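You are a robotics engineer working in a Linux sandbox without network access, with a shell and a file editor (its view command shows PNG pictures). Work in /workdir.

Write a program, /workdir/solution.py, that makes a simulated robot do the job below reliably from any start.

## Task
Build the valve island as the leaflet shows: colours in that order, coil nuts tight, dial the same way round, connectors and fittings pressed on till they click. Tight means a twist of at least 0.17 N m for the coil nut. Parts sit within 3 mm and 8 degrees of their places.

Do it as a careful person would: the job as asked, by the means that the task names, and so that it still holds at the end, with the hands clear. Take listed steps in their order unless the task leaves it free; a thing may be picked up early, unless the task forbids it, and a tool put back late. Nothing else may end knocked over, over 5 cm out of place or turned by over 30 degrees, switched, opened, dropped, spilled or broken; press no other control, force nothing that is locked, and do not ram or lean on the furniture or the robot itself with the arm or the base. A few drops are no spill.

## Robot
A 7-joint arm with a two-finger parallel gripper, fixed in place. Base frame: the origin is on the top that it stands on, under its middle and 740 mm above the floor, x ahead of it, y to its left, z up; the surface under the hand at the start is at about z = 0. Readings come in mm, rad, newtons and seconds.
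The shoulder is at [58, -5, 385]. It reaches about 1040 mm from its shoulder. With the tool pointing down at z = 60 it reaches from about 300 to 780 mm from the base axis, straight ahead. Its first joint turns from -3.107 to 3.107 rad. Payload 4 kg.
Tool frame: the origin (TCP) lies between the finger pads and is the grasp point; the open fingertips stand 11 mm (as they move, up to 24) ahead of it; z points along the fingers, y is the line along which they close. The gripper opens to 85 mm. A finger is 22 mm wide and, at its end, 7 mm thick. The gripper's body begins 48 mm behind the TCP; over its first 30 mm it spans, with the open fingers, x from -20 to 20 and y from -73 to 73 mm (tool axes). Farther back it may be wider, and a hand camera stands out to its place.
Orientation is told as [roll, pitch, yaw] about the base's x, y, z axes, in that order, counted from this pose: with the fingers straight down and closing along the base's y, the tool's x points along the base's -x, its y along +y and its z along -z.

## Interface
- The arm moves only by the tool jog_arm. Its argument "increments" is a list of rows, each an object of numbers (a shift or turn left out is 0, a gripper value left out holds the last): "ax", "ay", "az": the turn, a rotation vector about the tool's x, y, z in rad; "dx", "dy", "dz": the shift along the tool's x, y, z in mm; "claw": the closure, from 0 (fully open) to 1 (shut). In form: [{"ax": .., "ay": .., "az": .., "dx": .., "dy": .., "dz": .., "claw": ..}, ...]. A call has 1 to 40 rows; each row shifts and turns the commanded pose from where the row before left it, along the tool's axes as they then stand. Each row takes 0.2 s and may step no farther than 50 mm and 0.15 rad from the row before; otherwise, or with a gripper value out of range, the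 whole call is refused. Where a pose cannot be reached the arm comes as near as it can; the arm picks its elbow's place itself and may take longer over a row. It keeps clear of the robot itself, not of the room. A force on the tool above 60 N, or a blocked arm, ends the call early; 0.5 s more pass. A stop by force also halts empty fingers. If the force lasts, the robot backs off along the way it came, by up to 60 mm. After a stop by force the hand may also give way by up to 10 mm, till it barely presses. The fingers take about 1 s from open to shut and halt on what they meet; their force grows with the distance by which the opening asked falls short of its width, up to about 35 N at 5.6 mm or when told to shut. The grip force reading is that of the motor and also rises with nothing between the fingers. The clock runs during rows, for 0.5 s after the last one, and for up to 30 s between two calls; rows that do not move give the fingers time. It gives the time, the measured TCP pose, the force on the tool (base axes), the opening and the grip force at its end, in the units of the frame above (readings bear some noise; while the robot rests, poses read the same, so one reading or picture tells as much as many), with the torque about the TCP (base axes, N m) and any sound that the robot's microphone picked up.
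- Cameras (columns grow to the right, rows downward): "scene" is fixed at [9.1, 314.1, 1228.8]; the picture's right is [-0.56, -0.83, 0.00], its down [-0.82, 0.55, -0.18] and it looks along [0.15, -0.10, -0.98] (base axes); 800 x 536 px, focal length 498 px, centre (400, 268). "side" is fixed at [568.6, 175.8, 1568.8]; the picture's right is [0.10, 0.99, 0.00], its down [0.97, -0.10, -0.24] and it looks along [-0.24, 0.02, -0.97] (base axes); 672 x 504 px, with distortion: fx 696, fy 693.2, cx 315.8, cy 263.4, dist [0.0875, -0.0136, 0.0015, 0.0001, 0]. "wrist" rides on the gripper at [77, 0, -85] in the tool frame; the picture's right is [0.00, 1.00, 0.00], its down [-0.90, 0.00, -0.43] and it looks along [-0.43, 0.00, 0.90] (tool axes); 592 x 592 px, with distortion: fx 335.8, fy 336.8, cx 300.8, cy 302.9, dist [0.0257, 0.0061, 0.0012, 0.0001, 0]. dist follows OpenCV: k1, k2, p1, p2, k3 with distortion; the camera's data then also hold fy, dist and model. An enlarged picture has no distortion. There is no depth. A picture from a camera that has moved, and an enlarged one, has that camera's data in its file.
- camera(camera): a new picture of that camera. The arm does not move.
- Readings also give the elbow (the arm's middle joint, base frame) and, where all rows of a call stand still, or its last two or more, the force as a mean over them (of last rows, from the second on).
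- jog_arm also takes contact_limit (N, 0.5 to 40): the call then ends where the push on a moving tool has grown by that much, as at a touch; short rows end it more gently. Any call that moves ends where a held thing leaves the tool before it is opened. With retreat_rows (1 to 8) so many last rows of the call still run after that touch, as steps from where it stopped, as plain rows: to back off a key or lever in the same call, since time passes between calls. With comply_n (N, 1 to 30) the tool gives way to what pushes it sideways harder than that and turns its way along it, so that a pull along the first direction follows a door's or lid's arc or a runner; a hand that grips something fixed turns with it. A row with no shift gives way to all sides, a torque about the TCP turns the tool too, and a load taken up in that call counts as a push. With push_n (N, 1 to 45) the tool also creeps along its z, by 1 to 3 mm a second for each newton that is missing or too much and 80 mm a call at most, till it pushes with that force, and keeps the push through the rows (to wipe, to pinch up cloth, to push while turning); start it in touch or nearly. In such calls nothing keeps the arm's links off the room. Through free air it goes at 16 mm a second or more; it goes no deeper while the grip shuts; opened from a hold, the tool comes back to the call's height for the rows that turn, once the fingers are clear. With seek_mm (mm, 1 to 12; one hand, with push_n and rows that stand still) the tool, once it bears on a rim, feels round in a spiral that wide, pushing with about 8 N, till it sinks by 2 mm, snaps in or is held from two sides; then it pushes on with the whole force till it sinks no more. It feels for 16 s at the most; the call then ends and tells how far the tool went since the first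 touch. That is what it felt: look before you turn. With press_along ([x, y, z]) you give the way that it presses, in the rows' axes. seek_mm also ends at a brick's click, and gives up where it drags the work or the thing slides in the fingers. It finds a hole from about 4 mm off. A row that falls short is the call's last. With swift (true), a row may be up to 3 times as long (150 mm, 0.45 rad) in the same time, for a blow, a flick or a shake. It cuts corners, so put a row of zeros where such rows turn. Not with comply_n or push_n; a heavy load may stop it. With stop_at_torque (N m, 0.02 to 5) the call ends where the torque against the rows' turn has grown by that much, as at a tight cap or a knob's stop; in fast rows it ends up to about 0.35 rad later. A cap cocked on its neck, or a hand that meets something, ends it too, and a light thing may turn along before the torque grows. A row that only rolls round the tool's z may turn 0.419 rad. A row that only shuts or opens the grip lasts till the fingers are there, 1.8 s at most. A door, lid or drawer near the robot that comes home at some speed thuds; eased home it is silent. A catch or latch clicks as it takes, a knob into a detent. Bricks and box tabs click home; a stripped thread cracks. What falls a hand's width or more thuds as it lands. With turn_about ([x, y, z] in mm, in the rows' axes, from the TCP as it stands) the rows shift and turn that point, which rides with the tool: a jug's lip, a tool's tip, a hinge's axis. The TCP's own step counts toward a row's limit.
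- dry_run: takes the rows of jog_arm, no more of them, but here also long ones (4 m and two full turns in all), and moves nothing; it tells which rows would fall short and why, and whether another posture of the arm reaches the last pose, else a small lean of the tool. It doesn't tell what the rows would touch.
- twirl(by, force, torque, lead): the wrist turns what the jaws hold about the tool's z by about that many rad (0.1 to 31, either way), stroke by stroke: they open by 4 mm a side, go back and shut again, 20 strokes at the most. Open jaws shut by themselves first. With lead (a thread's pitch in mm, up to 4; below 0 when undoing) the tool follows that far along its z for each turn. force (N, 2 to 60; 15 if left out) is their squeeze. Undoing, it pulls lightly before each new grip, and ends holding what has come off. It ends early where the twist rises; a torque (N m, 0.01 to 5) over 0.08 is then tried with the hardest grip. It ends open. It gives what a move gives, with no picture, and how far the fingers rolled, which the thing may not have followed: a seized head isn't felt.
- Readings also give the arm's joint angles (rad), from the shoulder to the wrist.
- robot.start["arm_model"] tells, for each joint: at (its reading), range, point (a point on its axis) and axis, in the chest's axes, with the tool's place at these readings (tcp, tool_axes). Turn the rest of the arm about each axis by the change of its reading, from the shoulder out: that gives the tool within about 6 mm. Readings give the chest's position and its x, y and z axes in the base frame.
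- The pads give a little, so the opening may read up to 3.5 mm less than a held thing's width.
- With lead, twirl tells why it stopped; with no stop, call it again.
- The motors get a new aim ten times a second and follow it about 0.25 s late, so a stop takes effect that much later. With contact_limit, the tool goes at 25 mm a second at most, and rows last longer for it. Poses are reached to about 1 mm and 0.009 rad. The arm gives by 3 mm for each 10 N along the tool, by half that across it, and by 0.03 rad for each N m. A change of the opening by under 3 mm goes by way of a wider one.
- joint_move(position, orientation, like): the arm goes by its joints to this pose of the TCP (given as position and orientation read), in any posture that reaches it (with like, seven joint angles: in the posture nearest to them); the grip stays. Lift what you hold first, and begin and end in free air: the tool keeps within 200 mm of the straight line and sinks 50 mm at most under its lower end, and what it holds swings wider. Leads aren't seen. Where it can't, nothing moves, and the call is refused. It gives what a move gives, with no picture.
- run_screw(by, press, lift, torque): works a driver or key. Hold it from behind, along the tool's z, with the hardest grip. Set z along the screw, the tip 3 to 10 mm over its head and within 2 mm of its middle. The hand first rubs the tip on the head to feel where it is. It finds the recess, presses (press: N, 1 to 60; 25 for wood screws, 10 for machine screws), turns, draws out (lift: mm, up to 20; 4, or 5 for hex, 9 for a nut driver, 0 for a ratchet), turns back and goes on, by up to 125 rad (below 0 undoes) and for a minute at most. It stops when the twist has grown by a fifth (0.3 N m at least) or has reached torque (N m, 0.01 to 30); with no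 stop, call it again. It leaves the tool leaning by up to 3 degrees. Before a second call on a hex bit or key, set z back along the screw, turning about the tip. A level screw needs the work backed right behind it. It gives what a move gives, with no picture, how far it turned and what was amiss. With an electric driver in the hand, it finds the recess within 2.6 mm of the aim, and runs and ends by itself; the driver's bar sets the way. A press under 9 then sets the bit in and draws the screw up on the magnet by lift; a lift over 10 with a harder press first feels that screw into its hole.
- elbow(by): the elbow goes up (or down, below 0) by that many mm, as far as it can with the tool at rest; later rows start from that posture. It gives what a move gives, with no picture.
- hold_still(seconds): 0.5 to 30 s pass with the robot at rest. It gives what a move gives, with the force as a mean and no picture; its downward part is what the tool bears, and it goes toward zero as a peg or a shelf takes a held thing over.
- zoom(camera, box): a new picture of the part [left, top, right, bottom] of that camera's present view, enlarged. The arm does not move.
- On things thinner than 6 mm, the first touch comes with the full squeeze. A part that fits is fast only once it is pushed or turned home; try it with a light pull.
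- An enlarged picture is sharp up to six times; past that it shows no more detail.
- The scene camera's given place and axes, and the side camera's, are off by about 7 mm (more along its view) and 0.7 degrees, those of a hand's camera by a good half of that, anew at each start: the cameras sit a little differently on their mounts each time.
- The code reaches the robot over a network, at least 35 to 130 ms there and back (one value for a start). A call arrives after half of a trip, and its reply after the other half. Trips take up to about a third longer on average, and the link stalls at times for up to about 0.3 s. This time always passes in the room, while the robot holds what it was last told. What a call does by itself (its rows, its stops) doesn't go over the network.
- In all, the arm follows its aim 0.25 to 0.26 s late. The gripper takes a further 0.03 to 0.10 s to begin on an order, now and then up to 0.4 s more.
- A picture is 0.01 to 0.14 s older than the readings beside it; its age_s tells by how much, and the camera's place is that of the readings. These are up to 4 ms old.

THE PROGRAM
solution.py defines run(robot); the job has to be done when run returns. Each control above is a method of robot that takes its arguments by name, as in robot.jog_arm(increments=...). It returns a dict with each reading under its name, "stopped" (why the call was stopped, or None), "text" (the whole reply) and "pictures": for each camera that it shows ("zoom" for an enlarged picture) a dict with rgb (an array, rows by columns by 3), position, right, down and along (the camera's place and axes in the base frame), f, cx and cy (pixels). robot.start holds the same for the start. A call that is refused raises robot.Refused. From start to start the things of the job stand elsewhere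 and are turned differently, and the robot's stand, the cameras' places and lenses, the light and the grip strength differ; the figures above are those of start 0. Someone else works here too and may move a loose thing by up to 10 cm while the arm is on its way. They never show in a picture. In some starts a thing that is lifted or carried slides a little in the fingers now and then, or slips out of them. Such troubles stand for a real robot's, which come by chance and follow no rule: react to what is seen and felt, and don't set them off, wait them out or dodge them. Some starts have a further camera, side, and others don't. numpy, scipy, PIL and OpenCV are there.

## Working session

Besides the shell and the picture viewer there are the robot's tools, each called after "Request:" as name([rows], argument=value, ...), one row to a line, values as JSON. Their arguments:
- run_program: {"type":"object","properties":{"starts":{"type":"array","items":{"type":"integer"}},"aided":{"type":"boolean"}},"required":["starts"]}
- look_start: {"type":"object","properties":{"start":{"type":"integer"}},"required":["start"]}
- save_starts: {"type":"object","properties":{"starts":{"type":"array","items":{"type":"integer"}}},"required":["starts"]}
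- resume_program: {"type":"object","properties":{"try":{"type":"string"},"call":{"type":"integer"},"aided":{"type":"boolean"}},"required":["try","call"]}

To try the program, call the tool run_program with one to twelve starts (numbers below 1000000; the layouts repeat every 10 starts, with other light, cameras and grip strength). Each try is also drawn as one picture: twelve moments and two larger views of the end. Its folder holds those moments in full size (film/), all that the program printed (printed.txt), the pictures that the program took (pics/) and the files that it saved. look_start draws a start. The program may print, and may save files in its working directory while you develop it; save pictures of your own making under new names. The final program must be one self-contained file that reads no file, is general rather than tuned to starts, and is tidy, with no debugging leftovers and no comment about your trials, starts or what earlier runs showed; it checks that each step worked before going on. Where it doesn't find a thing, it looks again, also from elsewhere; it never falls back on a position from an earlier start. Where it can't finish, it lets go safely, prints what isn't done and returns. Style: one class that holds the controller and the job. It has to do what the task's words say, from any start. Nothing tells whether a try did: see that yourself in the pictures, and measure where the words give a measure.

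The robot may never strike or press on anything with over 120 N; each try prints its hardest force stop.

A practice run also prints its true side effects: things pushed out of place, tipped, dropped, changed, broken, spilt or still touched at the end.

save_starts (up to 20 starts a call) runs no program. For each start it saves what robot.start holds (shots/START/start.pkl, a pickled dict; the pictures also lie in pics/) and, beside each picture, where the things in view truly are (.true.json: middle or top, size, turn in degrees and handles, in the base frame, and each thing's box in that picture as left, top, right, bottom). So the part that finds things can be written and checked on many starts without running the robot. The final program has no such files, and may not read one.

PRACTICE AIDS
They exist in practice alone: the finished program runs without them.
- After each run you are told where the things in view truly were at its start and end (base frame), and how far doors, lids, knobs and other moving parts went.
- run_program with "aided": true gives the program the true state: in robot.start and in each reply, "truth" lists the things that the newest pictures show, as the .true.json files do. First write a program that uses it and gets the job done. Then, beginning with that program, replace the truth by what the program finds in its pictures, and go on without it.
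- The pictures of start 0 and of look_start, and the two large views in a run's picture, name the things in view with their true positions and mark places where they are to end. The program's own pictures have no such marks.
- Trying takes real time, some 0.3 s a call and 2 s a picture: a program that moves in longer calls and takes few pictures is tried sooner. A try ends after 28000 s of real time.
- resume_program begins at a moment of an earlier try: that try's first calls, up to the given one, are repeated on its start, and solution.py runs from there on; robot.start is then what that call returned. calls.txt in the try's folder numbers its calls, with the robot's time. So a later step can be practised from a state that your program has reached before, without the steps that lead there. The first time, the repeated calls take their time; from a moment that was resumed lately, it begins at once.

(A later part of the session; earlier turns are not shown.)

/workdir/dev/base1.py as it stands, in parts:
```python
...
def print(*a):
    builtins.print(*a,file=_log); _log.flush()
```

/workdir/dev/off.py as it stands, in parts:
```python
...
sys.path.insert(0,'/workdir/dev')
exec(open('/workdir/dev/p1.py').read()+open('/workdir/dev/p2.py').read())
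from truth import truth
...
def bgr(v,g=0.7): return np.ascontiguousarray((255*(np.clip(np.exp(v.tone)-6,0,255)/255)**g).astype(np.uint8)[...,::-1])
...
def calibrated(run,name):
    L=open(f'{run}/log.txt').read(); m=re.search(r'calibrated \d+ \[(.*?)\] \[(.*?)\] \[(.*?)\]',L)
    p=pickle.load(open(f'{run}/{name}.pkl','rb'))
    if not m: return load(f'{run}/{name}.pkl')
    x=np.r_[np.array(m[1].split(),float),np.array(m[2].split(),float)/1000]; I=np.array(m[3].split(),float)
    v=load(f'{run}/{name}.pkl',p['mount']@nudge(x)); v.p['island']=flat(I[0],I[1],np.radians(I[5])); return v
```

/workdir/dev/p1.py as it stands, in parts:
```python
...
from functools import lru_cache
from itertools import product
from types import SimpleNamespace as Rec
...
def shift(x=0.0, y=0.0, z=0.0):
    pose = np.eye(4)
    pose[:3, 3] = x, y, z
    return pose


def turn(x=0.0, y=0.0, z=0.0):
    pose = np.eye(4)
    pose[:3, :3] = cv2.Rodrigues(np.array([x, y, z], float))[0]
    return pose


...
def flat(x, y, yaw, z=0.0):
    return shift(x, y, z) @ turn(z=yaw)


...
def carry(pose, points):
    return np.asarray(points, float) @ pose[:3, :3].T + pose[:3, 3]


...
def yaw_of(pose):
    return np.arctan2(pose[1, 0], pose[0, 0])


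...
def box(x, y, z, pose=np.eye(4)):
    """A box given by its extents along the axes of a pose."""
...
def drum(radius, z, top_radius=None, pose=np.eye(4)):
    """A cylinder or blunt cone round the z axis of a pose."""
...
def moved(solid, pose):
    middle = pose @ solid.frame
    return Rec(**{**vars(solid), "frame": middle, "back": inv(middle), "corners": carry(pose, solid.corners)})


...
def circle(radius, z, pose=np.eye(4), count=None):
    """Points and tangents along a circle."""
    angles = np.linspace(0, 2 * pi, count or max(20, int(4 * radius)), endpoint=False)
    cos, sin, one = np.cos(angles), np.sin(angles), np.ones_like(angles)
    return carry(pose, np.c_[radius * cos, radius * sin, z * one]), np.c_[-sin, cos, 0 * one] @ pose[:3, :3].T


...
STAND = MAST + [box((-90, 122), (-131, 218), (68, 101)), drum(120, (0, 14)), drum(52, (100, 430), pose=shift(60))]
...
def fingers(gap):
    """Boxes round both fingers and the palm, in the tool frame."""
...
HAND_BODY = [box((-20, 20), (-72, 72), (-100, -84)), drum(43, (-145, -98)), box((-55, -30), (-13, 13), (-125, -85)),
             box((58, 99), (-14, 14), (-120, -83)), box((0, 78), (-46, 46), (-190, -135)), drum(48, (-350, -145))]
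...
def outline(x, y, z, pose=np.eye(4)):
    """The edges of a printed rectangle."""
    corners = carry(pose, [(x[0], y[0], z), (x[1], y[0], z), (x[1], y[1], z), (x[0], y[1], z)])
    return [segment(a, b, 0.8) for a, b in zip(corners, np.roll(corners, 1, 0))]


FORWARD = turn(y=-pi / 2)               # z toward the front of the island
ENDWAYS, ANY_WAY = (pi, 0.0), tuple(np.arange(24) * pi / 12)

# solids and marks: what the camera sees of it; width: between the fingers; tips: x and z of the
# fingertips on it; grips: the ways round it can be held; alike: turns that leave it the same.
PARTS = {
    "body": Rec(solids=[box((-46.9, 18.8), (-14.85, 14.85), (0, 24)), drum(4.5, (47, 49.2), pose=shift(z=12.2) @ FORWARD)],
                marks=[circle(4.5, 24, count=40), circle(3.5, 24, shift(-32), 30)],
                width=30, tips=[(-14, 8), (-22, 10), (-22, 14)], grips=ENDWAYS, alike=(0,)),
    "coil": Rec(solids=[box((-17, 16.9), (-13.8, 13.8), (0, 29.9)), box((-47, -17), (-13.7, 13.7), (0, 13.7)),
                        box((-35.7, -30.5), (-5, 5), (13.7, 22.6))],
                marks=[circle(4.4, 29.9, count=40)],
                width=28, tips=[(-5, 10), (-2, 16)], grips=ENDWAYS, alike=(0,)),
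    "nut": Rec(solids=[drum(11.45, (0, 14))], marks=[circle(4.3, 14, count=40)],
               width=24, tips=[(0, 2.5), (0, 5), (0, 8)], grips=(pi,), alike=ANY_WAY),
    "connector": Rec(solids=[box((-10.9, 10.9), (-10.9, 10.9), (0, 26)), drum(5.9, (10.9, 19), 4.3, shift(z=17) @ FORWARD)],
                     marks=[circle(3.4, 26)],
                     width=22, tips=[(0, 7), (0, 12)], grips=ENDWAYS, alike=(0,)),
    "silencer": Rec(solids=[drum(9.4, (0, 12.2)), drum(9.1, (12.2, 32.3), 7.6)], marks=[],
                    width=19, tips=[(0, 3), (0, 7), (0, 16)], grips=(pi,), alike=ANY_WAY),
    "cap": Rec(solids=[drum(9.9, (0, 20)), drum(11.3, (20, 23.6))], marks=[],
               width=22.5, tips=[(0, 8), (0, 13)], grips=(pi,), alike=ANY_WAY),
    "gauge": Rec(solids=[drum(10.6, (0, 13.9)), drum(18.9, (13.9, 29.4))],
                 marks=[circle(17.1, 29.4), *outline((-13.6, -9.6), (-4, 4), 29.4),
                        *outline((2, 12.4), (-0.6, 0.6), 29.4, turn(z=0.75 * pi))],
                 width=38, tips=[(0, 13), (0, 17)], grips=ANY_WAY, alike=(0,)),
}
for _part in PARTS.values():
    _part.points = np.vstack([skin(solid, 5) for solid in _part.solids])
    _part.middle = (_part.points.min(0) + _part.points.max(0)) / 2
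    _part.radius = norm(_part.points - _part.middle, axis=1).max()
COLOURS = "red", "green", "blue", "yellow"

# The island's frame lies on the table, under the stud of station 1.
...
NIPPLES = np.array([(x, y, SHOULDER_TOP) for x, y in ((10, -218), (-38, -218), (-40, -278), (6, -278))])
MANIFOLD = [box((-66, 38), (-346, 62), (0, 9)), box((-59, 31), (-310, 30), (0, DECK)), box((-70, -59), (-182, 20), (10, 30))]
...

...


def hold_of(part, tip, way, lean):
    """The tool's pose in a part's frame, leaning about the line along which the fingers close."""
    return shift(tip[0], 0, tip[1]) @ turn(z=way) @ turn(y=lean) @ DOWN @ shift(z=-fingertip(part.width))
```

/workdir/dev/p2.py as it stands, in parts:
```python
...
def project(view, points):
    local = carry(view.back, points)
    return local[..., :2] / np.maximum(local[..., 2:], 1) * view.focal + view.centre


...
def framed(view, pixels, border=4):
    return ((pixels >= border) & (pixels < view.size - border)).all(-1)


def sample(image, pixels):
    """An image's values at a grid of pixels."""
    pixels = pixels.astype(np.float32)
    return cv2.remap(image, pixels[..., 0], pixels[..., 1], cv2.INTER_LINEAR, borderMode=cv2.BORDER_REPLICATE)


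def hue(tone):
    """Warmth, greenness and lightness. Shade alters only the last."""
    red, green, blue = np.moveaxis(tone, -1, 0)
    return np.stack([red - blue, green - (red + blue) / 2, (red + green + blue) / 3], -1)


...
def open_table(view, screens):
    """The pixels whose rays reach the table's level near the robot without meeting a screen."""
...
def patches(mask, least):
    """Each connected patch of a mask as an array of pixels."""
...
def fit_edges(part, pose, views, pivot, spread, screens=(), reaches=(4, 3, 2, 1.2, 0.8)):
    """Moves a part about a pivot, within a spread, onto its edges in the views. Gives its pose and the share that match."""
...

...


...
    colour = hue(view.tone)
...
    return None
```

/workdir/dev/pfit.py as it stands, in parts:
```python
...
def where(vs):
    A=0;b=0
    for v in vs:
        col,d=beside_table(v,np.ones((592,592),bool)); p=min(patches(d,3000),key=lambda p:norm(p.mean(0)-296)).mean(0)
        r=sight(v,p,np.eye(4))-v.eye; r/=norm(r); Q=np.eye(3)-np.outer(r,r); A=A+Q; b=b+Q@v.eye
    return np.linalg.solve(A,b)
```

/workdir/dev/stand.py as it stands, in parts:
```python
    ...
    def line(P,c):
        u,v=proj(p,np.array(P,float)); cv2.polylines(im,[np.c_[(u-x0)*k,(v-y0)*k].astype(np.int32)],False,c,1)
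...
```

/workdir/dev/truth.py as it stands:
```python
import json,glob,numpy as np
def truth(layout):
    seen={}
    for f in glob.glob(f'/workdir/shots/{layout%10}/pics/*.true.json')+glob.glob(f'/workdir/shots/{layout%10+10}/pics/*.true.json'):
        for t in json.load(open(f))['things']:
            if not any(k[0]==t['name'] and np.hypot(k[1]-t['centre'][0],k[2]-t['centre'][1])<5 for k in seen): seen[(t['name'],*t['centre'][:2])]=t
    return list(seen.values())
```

View /tmp/m.png

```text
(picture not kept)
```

```bash
cd /workdir
python3 - <<'E'
s=open('dev/p1.py').read()
s=s.replace('''def hold_of(''','''# The leaflet's frame lies on the table under the middle of its foot. On its page, x runs right and y up.
PAGE = turn(z=-pi / 2) @ turn(x=pi / 3)
LEAFLET = Rec(solids=[box((-212.5, 212.5), (0, 301), (-3, 0), PAGE)], marks=[], middle=carry(PAGE, (0, 150, 0)))
LEAFLET_STAND = box((-212.5, 212.5), (0, 215), (-95, 0), PAGE)


def hold_of(''')
open('dev/p1.py','w').write(s)
s=open('dev/p2.py').read()
s+='''

def lattice(xs, ys):
    """A grid of points in the xy plane, with a row for each y."""
    return np.stack(np.meshgrid(xs, ys, [0.0]), -1)[:, :, 0]


def find_leaflet(view, island, screens):
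    """The leaflet's frame, from the pale band that its foot makes on the table behind the island, or None."""
    colour = hue(view.tone)
    table = sample(colour, project(view, carry(island, lattice(np.arange(50, 110, 4), np.arange(-400, 100, 4)))))
    colour -= np.median(table, (0, 1))
    paper = np.where((colour[..., 0] > 0.12) & (colour[..., 2] > 0), 1, -1) * open_table(view, screens)
    foot = -np.ones((241, 21), np.float32)
    foot[14:-14, 10:] = 1
    grid, best, most = lattice(np.arange(-140, 141, 2), np.arange(-440, 441, 2)), None, 0.6 * foot.size
    for yaw in np.arange(-0.5, 0.5, 0.01):
        place = island @ flat(200, -140, yaw)
        pixels = project(view, carry(place, grid))
        scores = cv2.matchTemplate(sample(paper.astype(np.float32), pixels) * framed(view, pixels), foot, cv2.TM_CCORR)
        row, column = np.unravel_index(scores.argmax(), scores.shape)
        if scores.max() > most:
            best, most = place @ shift(*grid[row + 120, column + 10]), scores.max()
    if best is not None:
        return fit_edges(LEAFLET, best, [view], best, (8, 8, 0, 0, 0, 0.03), screens, (12, 8, 5, 3))[0]
    return None
'''
open('dev/p2.py','w').write(s)
E
cat > /tmp/a.py <<'E'
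exec(open('/workdir/dev/off.py').read())
ims=[]
for s in range(30,40):
    v=calibrated(f'runs/016_start{s}','page'); I=v.p['island']
    F=find_leaflet(v,I,STAND+[moved(q,I) for q in MANIFOLD]+[moved(q,v.tool) for q in fingers(85)+HAND_BODY[:1]]); print(s,(inv(I)@F)[:2,3],np.degrees(yaw_of(inv(I)@F)))
    row=[]
    for n,xs in (('page1',(-70,50)),('page2',(80,200))):
        z=calibrated(f'runs/016_start{s}',n)
        im=sample(bgr(z),project(z,carry(F@PAGE,lattice(np.arange(*xs,.25),np.arange(85,15,-.25)))))
        for x in range(0,480,80): cv2.line(im,(x,0),(x,8),(0,255,0),1)
        for y in range(0,280,40): cv2.line(im,(0,y),(8,y),(0,255,0),1)
        ims.append(im)
grid(ims,4,480)
E
python3 /tmp/a.py
```

```text
30 [ 193.83 -145.19] -2.5898879512713533
31 [ 192.62 -157.32] 2.483202427804217
32 [ 142.69 -150.99] 1.1677402406574395
33 [ 173.2  -138.41] -0.6027570566942301
34 [158.78 -98.95] -1.4429644120674987
35 [ 185.14 -203.51] 2.154061273340749
36 [ 180.06 -241.71] 2.10828050803055
37 [ 195.46 -145.74] -0.45742613806696586
38 [ 185.28 -135.47] 1.8148413040128846
39 [ 154.71 -170.87] 1.7834643302809787
```

View /tmp/m.png

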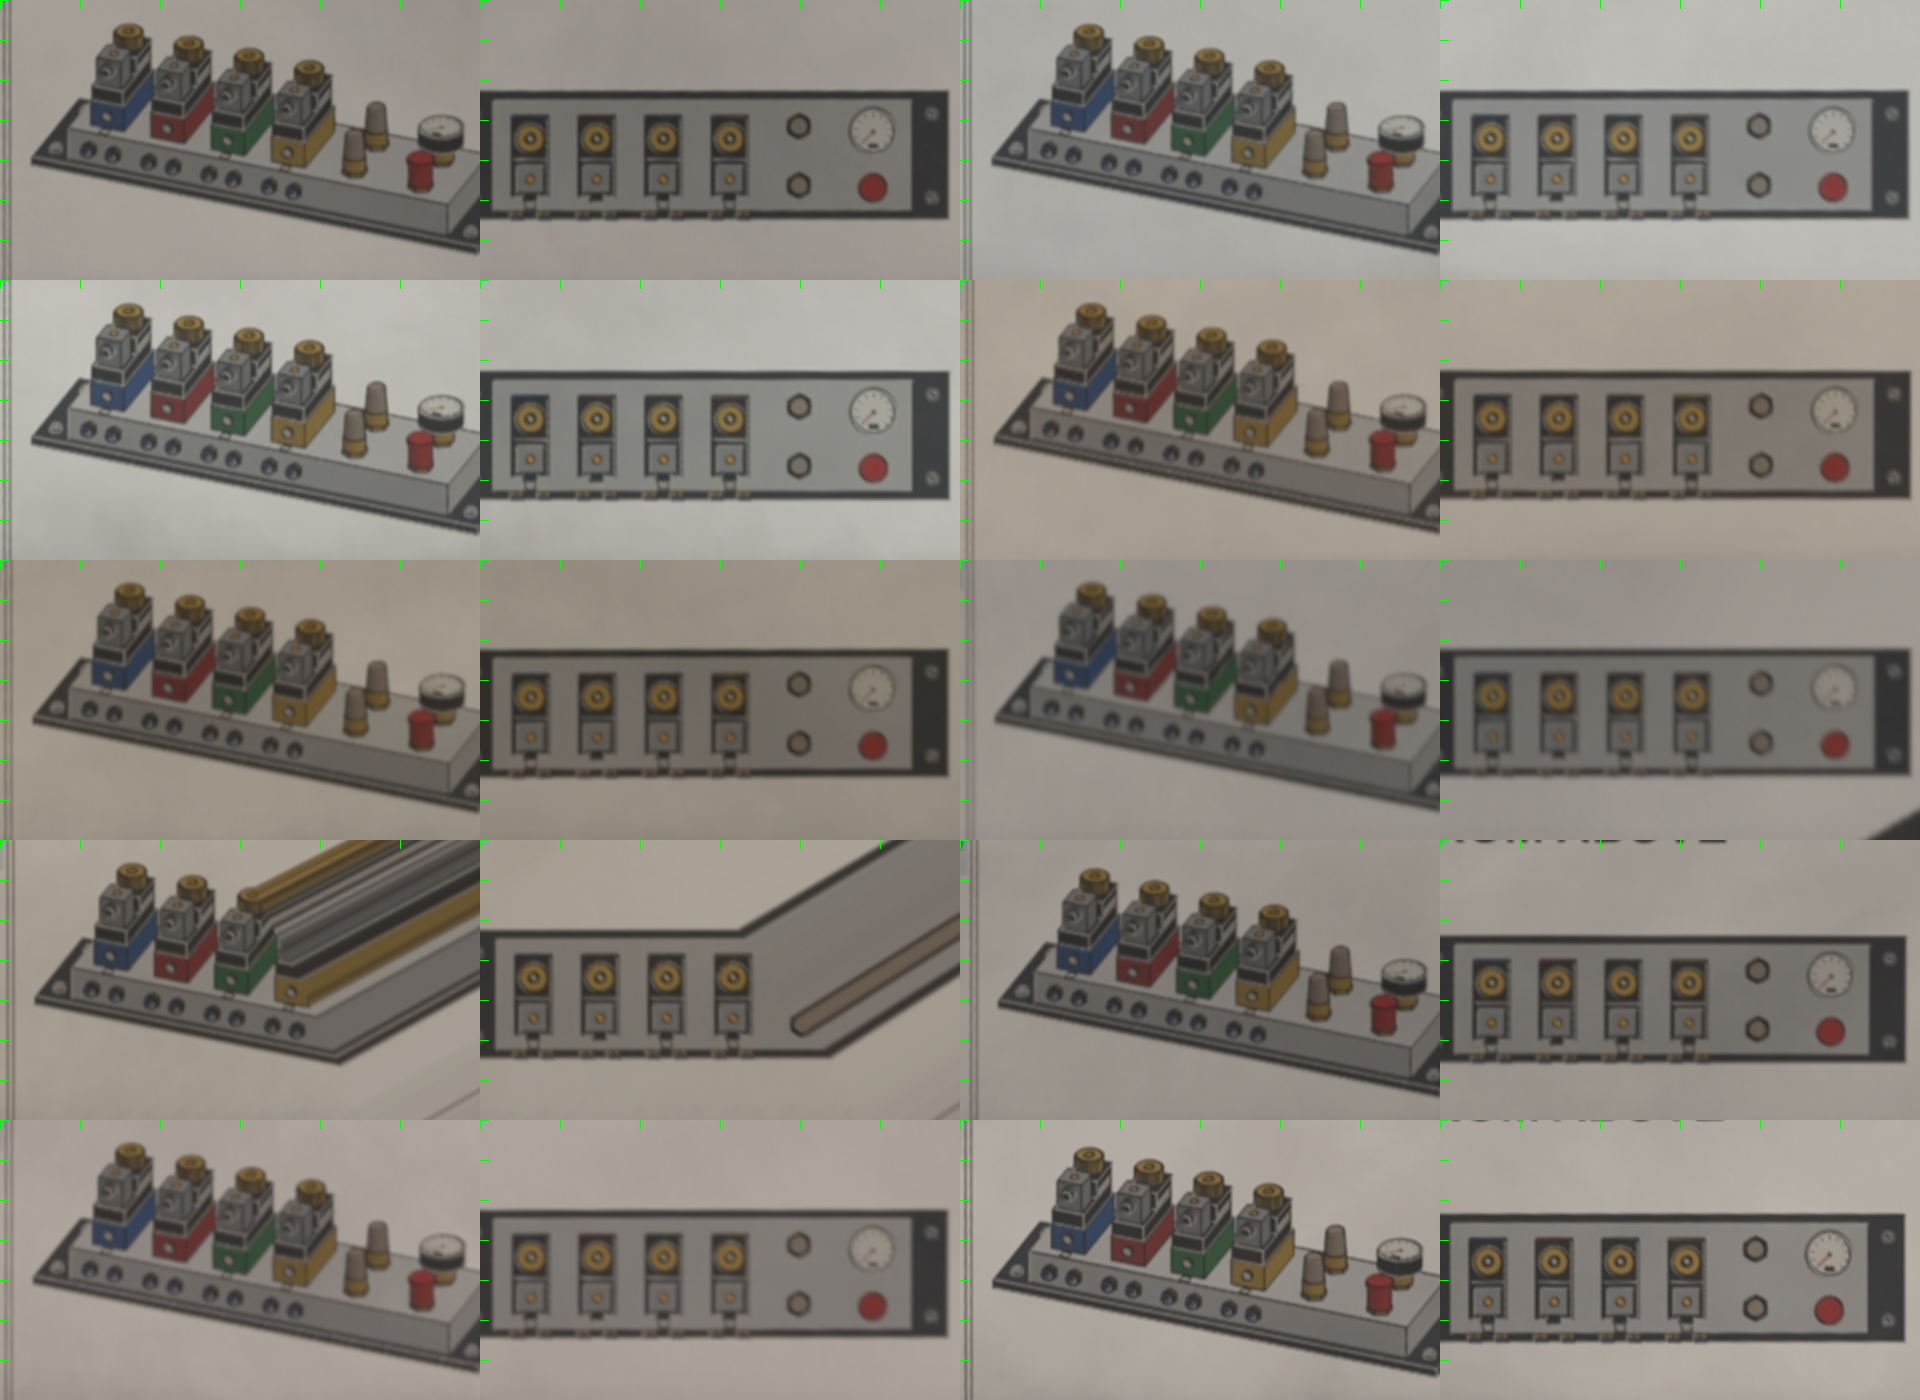

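```bash
cd /workdir; python3 - <<'E'
s=open('dev/p1.py').read()
a=s.index('# solids and marks'); b=s.index('for _part in PARTS.values()')
s=s[:a]+'''# solids and marks: what the camera sees of it; width: between the fingers; tips: x and z of the
# fingertips on it; grips: the ways round it can be held; alike: turns that leave it the same;
# entry: how far over its seat it meets the stud, plug or nipple; lean: how far the hand may lean on it.
PARTS = {
    "body": Rec(solids=[box((-46.9, 18.8), (-14.85, 14.85), (0, 24)), drum(4.5, (47, 49.2), pose=shift(z=12.2) @ FORWARD)],
                marks=[circle(4.5, 24, count=40), circle(3.5, 24, shift(-32), 30)],
                width=30, tips=[(-14, 8), (-22, 10), (-22, 14)], grips=ENDWAYS, alike=(0,), entry=63, lean=0.33),
    "coil": Rec(solids=[box((-17, 16.9), (-13.8, 13.8), (0, 29.9)), box((-47, -17), (-13.7, 13.7), (0, 13.7)),
                        box((-35.7, -30.5), (-5, 5), (13.7, 22.6))],
                marks=[circle(4.4, 29.9, count=40)],
                width=28, tips=[(-5, 10), (-2, 16)], grips=ENDWAYS, alike=(0,), entry=39, lean=0.33),
    "nut": Rec(solids=[drum(11.45, (0, 14))], marks=[circle(4.3, 14, count=40)],
               width=23.5, tips=[(0, 2.5), (0, 5)], grips=(pi,), alike=ANY_WAY, entry=9, lean=0.035),
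    "connector": Rec(solids=[box((-10.9, 10.9), (-10.9, 10.9), (0, 26)), drum(5.9, (10.9, 19), 4.3, shift(z=17) @ FORWARD)],
                     marks=[circle(3.4, 26)],
                     width=22, tips=[(0, 7), (0, 12)], grips=ENDWAYS, alike=(0,), entry=9, lean=0.33),
    "silencer": Rec(solids=[drum(9.4, (0, 12.2)), drum(9.1, (12.2, 32.3), 7.6)], marks=[],
                    width=19, tips=[(0, 3), (0, 7)], grips=(pi,), alike=ANY_WAY, entry=10, lean=0.33),
    "cap": Rec(solids=[drum(9.9, (0, 20)), drum(11.3, (20, 23.6))], marks=[],
               width=22.5, tips=[(0, 8), (0, 13)], grips=(pi,), alike=ANY_WAY, entry=10, lean=0.33),
    "gauge": Rec(solids=[drum(10.6, (0, 13.9)), drum(18.9, (13.9, 29.4))],
                 marks=[circle(17.1, 29.4), *outline((-13.6, -9.6), (-4, 4), 29.4),
                        *outline((2, 12.4), (-0.6, 0.6), 29.4, turn(z=0.75 * pi))],
                 width=38, tips=[(0, 13), (0, 17)], grips=ANY_WAY, alike=(0,), entry=10, lean=0.33),
}
'''+s[b:]
s=s.replace('''COLOURS = "red", "green", "blue", "yellow"
''','')
s=s.replace('''LEAFLET = Rec(solids=[box((-212.5, 212.5), (0, 301), (-3, 0), PAGE)], marks=[], middle=carry(PAGE, (0, 150, 0)))
LEAFLET_STAND = box((-212.5, 212.5), (0, 215), (-95, 0), PAGE)
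''','''LEAFLET = Rec(solids=[box((-212.5, 212.5), (0, 301), (-3, 0), PAGE)], marks=[])
LEAFLET_ROOM = [box((-217, 217), (-3, 305), (-12, 3), PAGE), box((-217, 217), (0, 240), (-135, 0), PAGE)]
DRAWN_BODIES = np.array([(-40 + 15 * station, 56.3 - 3.1 * station, 0) for station in range(4)])
DRAWN_NIPPLES = np.array([(92.5 - 0.3085 * y, 50.5 + 0.3085 * x, 0) for x, y, _ in NIPPLES])
''')
s=s.replace("from itertools import product","from itertools import permutations, product")
open('dev/p1.py','w').write(s)
s=open('dev/p2.py').read()
s+='''

def print_round(view, page, point, reach):
    """The colours of a square of a page round a point, beside the paper's, and the square's own points."""
    steps = np.arange(-reach, reach + 0.01, 0.2)
    square, blank = lattice(steps, steps), lattice(np.arange(-20, 20), [72 - point[1], 78 - point[1], 12 - point[1], 18 - point[1]])
    ink, paper = [hue(sample(view.tone, project(view, carry(page, point + grid)))) for grid in (square, blank)]
    return ink - np.median(paper, (0, 1)), square


INKS = {"red": (0.85, -0.5), "green": (-0.2, 0.5), "blue": (-0.85, -0.03), "yellow": (0.8, 0.17)}


def read_colours(view, page):
    """The colours of the valve bodies in the drawing of the finished island, from station 1 on, or None."""
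    shares = []
    for point in DRAWN_BODIES:
        ink = print_round(view, page, point, 3)[0][..., :2]
        shares.append({name: np.mean(ink @ own / (norm(own) * norm(ink, axis=-1) + 0.05) > 0.8) for name, own in INKS.items()})
    order = max(permutations(INKS), key=lambda names: sum(share[name] for share, name in zip(shares, names)))
    print_ = shares
    return order if all(share[name] > 0.25 for share, name in zip(shares, order)) else None


def read_fittings(view, page):
    """The kind and turn of the fitting on each nipple in the drawing from above, or None."""
    middles = np.array([np.median(print_round(view, page, point, 2)[0], (0, 1)) for point in DRAWN_NIPPLES])
    cap, gauge = middles[:, 1].argmin(), middles[:, 2].argmax()
    if cap == gauge or middles[cap, 1] > -0.25:
        return None
    ink, square = print_round(view, page, DRAWN_NIPPLES[gauge], 9)
    light, radius = ink[..., 2].astype(np.float32), norm(square, axis=-1)
    face = np.clip(5.3 - radius, -0.3, 0.3)[13:-13, 13:-13].astype(np.float32)
    scores = cv2.matchTemplate(light, face, cv2.TM_CCOEFF_NORMED)
    row, column = np.unravel_index(scores.argmax(), scores.shape)
    x, y, _ = np.moveaxis(square - square[row + len(face) // 2, column + len(face) // 2], -1, 0)
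    ring = np.abs(np.hypot(x, y) - 3.5) < 0.7
    dark = np.maximum(np.median(light[ring]) - light[ring], 0) ** 3
    label = np.sum(dark * np.exp(1j * np.arctan2(y, x)[ring])) / (dark.sum() + 1e-9)
    if scores.max() < 0.4 or abs(label) < 0.6:
        return None
    angle = np.angle(label * 1j)
    quarter = np.round(angle / (pi / 2)) * pi / 2
    fittings = [("silencer", 0.0)] * len(NIPPLES)
    fittings[cap], fittings[gauge] = ("cap", 0.0), ("gauge", quarter if abs(angle - quarter) < 0.2 else angle)
    return fittings
'''
open('dev/p2.py','w').write(s)
E
cat > /tmp/a.py <<'E'
src=open('/workdir/dev/off.py').read().replace("open('/workdir/dev/p2.py').read()","open('/workdir/dev/p2.py').read().replace('print_ = shares','print([round(max(s.values()),2) for s in shares],[round(sorted(s.values())[-2],2) for s in shares])').replace('    if scores.max() < 0.4','    print(round(scores.max(),2),round(abs(label),2),np.degrees(np.angle(label*1j)).round(1),middles[cap,1].round(2),middles[:,2]);\\n    if scores.max() < 0.4')")
exec(src)
for s in range(30,40):
    v=calibrated(f'runs/016_start{s}','page'); I=v.p['island']
    F=find_leaflet(v,I,STAND+[moved(q,I) for q in MANIFOLD]+[moved(q,v.tool) for q in fingers(85)+HAND_BODY[:1]])
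    z=calibrated(f'runs/016_start{s}','page1')
    if s==30: print([np.median(print_round(z,F@PAGE,p,2)[0],(0,1)) for p in DRAWN_BODIES])
    print(s,read_colours(z,F@PAGE),read_fittings(calibrated(f'runs/016_start{s}','page2'),F@PAGE))
E
python3 /tmp/a.py
```

```text
[array([-0.66, -0.06, -1.18], dtype=float32), array([ 0.6 , -0.34, -1.22], dtype=float32), array([-0.17,  0.36, -1.25], dtype=float32), array([ 0.74,  0.17, -0.93], dtype=float32)]
[np.float64(0.86), np.float64(0.89), np.float64(0.45), np.float64(0.89)] [np.float64(0.0), np.float64(0.0), np.float64(0.0), np.float64(0.0)]
0.53 0.98 0.9 -0.49 [-0.77 -0.76 -1.13 -0.16]
30 ('blue', 'red', 'green', 'yellow') [('silencer', 0.0), ('silencer', 0.0), ('cap', 0.0), ('gauge', np.float64(0.0))]
[np.float64(0.84), np.float64(0.87), np.float64(0.39), np.float64(0.88)] [np.float64(0.0), np.float64(0.0), np.float64(0.0), np.float64(0.0)]
0.58 0.98 2.1 -0.48 [-0.79 -0.81 -1.13 -0.19]
31 ('blue', 'red', 'green', 'yellow') [('silencer', 0.0), ('silencer', 0.0), ('cap', 0.0), ('gauge', np.float64(0.0))]
[np.float64(0.86), np.float64(0.88), np.float64(0.33), np.float64(0.89)] [np.float64(0.0), np.float64(0.0), np.float64(0.0), np.float64(0.0)]
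0.49 0.98 3.0 -0.49 [-0.73 -0.76 -1.11 -0.16]
32 ('blue', 'red', 'green', 'yellow') [('silencer', 0.0), ('silencer', 0.0), ('cap', 0.0), ('gauge', np.float64(0.0))]
[np.float64(0.84), np.float64(0.88), np.float64(0.37), np.float64(0.9)] [np.float64(0.0), np.float64(0.0), np.float64(0.0), np.float64(0.0)]
0.6 0.98 3.8 -0.49 [-0.8  -0.8  -1.14 -0.17]
33 ('blue', 'red', 'green', 'yellow') [('silencer', 0.0), ('silencer', 0.0), ('cap', 0.0), ('gauge', np.float64(0.0))]
[np.float64(0.84), np.float64(0.89), np.float64(0.43), np.float64(0.9)] [np.float64(0.0), np.float64(0.0), np.float64(0.0), np.float64(0.0)]
0.63 0.99 2.1 -0.48 [-0.79 -0.81 -1.15 -0.17]
34 ('blue', 'red', 'green', 'yellow') [('silencer', 0.0), ('silencer', 0.0), ('cap', 0.0), ('gauge', np.float64(0.0))]
[np.float64(0.84), np.float64(0.86), np.float64(0.3), np.float64(0.88)] [np.float64(0.0), np.float64(0.0), np.float64(0.0), np.float64(0.0)]
0.69 0.98 1.3 -0.47 [-0.8  -0.79 -1.12 -0.22]
35 ('blue', 'red', 'green', 'yellow') [('silencer', 0.0), ('silencer', 0.0), ('cap', 0.0), ('gauge', np.float64(0.0))]
[np.float64(0.85), np.float64(0.88), np.float64(0.36), np.float64(0.92)] [np.float64(0.0), np.float64(0.0), np.float64(0.0), np.float64(0.0)]
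36 ('blue', 'red', 'green', 'yellow') None
[np.float64(0.65), np.float64(0.7), np.float64(0.31), np.float64(0.73)] [np.float64(0.0), np.float64(0.0), np.float64(0.0), np.float64(0.0)]
0.51 0.98 3.5 -0.49 [-0.78 -0.81 -1.11 -0.19]
37 ('blue', 'red', 'green', 'yellow') [('silencer', 0.0), ('silencer', 0.0), ('cap', 0.0), ('gauge', np.float64(0.0))]
[np.float64(0.85), np.float64(0.88), np.float64(0.35), np.float64(0.9)] [np.float64(0.0), np.float64(0.0), np.float64(0.0), np.float64(0.0)]
0.66 0.99 3.4 -0.48 [-0.78 -0.8  -1.15 -0.18]
38 ('blue', 'red', 'green', 'yellow') [('silencer', 0.0), ('silencer', 0.0), ('cap', 0.0), ('gauge', np.float64(0.0))]
[np.float64(0.77), np.float64(0.8), np.float64(0.39), np.float64(0.83)] [np.float64(0.0), np.float64(0.0), np.float64(0.0), np.float64(0.0)]
0.44 0.63 176.6 -0.47 [-0.75 -0.75 -1.12 -0.17]
39 ('blue', 'red', 'green', 'yellow') [('silencer', 0.0), ('silencer', 0.0), ('cap', 0.0), ('gauge', np.float64(3.141592653589793))]
```

```bash
cd /workdir; python3 - <<'E'
s=open('dev/p2.py').read()
s=s[:s.index('def print_round')]+'''def print_round(view, page, point, reach):
    """The colours of a square of the page's lowest panels, beside the paper's, at five pixels a millimetre."""
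    steps = np.arange(-reach, reach + 0.1, 0.2)
    square, blank = point + lattice(steps, steps), lattice(point[0] + np.arange(-15, 15), (14, 17, 78, 81))
    ink, paper = [hue(sample(view.tone, project(view, carry(page, grid)))) for grid in (square, blank)]
    return ink - np.median(paper, (0, 1))


INKS = {"red": (0.6, -0.34), "green": (-0.17, 0.36), "blue": (-0.66, -0.06), "yellow": (0.74, 0.17)}


def read_colours(view, page):
    """The colours of the valve bodies in the drawing of the finished island, from station 1 on, or None."""
    seen = np.array([np.median(print_round(view, page, point, 2), (0, 1))[:2] for point in DRAWN_BODIES])
    misses = {order: norm(seen - [INKS[name] for name in order], axis=1) for order in permutations(INKS)}
    order = min(misses, key=lambda order: misses[order].sum())
    return order if misses[order].max() < 0.3 else None


def read_dial(light):
    """How a drawn dial is turned, from its label lying toward the bottom of the page, or None."""
    bright = light > np.percentile(light, (30, 90)).mean()
    (x, y), radius = cv2.minEnclosingCircle(max(patches(bright, 1), key=len).astype(np.float32))
    rows, columns = np.indices(light.shape)
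    spokes = columns - x + 1j * (rows - y)
    ring = np.abs(np.abs(spokes) / radius - 0.63) < 0.1
    dark = np.maximum(np.median(light[ring]) - light[ring], 0) ** 3
    label = 1j * np.sum(dark * spokes[ring] / np.abs(spokes[ring])) / (dark.sum() + 1e-9)
    if abs(radius - 27) > 4 or abs(label) < 0.85:
        return None
    quarter = np.round(np.angle(label) / (pi / 2)) * pi / 2
    return quarter if abs(np.angle(label) - quarter) < 0.2 else np.angle(label)


def read_fittings(view, page):
    """The kind and turn of the fitting on each nipple in the drawing from above, or None."""
    middles = np.array([np.median(print_round(view, page, point, 2), (0, 1)) for point in DRAWN_NIPPLES])
    cap, gauge = middles[:, 1].argmin(), middles[:, 2].argmax()
    dial = read_dial(print_round(view, page, DRAWN_NIPPLES[gauge], 8)[..., 2])
    if cap == gauge or middles[cap, 1] > -0.25 or dial is None:
        return None
    fittings = [("silencer", 0.0)] * len(NIPPLES)
    fittings[cap], fittings[gauge] = ("cap", 0.0), ("gauge", dial)
    return fittings
'''
open('dev/p2.py','w').write(s)
E
cat > /tmp/a.py <<'E'
src=open('/workdir/dev/off.py').read().replace("open('/workdir/dev/p2.py').read()","open('/workdir/dev/p2.py').read().replace('    return order if misses','    print(misses[order],end=chr(32));\\n    return order if misses').replace('    if abs(radius - 27)','    print(round(radius,1),round(abs(label),2),np.degrees(np.angle(label)).round(1),end=chr(32));\\n    if abs(radius - 27)')")
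exec(src)
for s in range(30,40):
    v=calibrated(f'runs/016_start{s}','page'); I=v.p['island']
    F=find_leaflet(v,I,STAND+[moved(q,I) for q in MANIFOLD]+[moved(q,v.tool) for q in fingers(85)+HAND_BODY[:1]])
    z=calibrated(f'runs/016_start{s}','page1')
    print(s,read_colours(z,F@PAGE),read_fittings(calibrated(f'runs/016_start{s}','page2'),F@PAGE))
E
python3 /tmp/a.py
```

```text
[0.01 0.   0.   0.01] 24.2 0.98 -1.2 30 ('blue', 'red', 'green', 'yellow') [('silencer', 0.0), ('silencer', 0.0), ('cap', 0.0), ('gauge', np.float64(-0.0))]
[0.01 0.02 0.02 0.02] 24.1 0.97 -1.4 31 ('blue', 'red', 'green', 'yellow') [('silencer', 0.0), ('silencer', 0.0), ('cap', 0.0), ('gauge', np.float64(-0.0))]
[0.03 0.   0.03 0.01] 24.3 0.98 -0.1 32 ('blue', 'red', 'green', 'yellow') [('silencer', 0.0), ('silencer', 0.0), ('cap', 0.0), ('gauge', np.float64(-0.0))]
[0.03 0.01 0.01 0.03] 24.1 0.98 -0.7 33 ('blue', 'red', 'green', 'yellow') [('silencer', 0.0), ('silencer', 0.0), ('cap', 0.0), ('gauge', np.float64(-0.0))]
[0.01 0.04 0.02 0.01] 23.9 0.98 -0.2 34 ('blue', 'red', 'green', 'yellow') [('silencer', 0.0), ('silencer', 0.0), ('cap', 0.0), ('gauge', np.float64(-0.0))]
[0.03 0.01 0.03 0.03] 23.9 0.97 -2.4 35 ('blue', 'red', 'green', 'yellow') [('silencer', 0.0), ('silencer', 0.0), ('cap', 0.0), ('gauge', np.float64(-0.0))]
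[0.04 0.01 0.02 0.02] 47.0 0.9 31.7 36 ('blue', 'red', 'green', 'yellow') None
[0.18 0.12 0.07 0.14] 24.1 0.98 -0.0 37 ('blue', 'red', 'green', 'yellow') [('silencer', 0.0), ('silencer', 0.0), ('cap', 0.0), ('gauge', np.float64(-0.0))]
[0.03 0.02 0.03 0.01] 23.7 0.98 -1.4 38 ('blue', 'red', 'green', 'yellow') [('silencer', 0.0), ('silencer', 0.0), ('cap', 0.0), ('gauge', np.float64(-0.0))]
[0.06 0.03 0.02 0.04] 24.2 0.97 -1.4 39 ('blue', 'red', 'green', 'yellow') [('silencer', 0.0), ('silencer', 0.0), ('cap', 0.0), ('gauge', np.float64(-0.0))]
```

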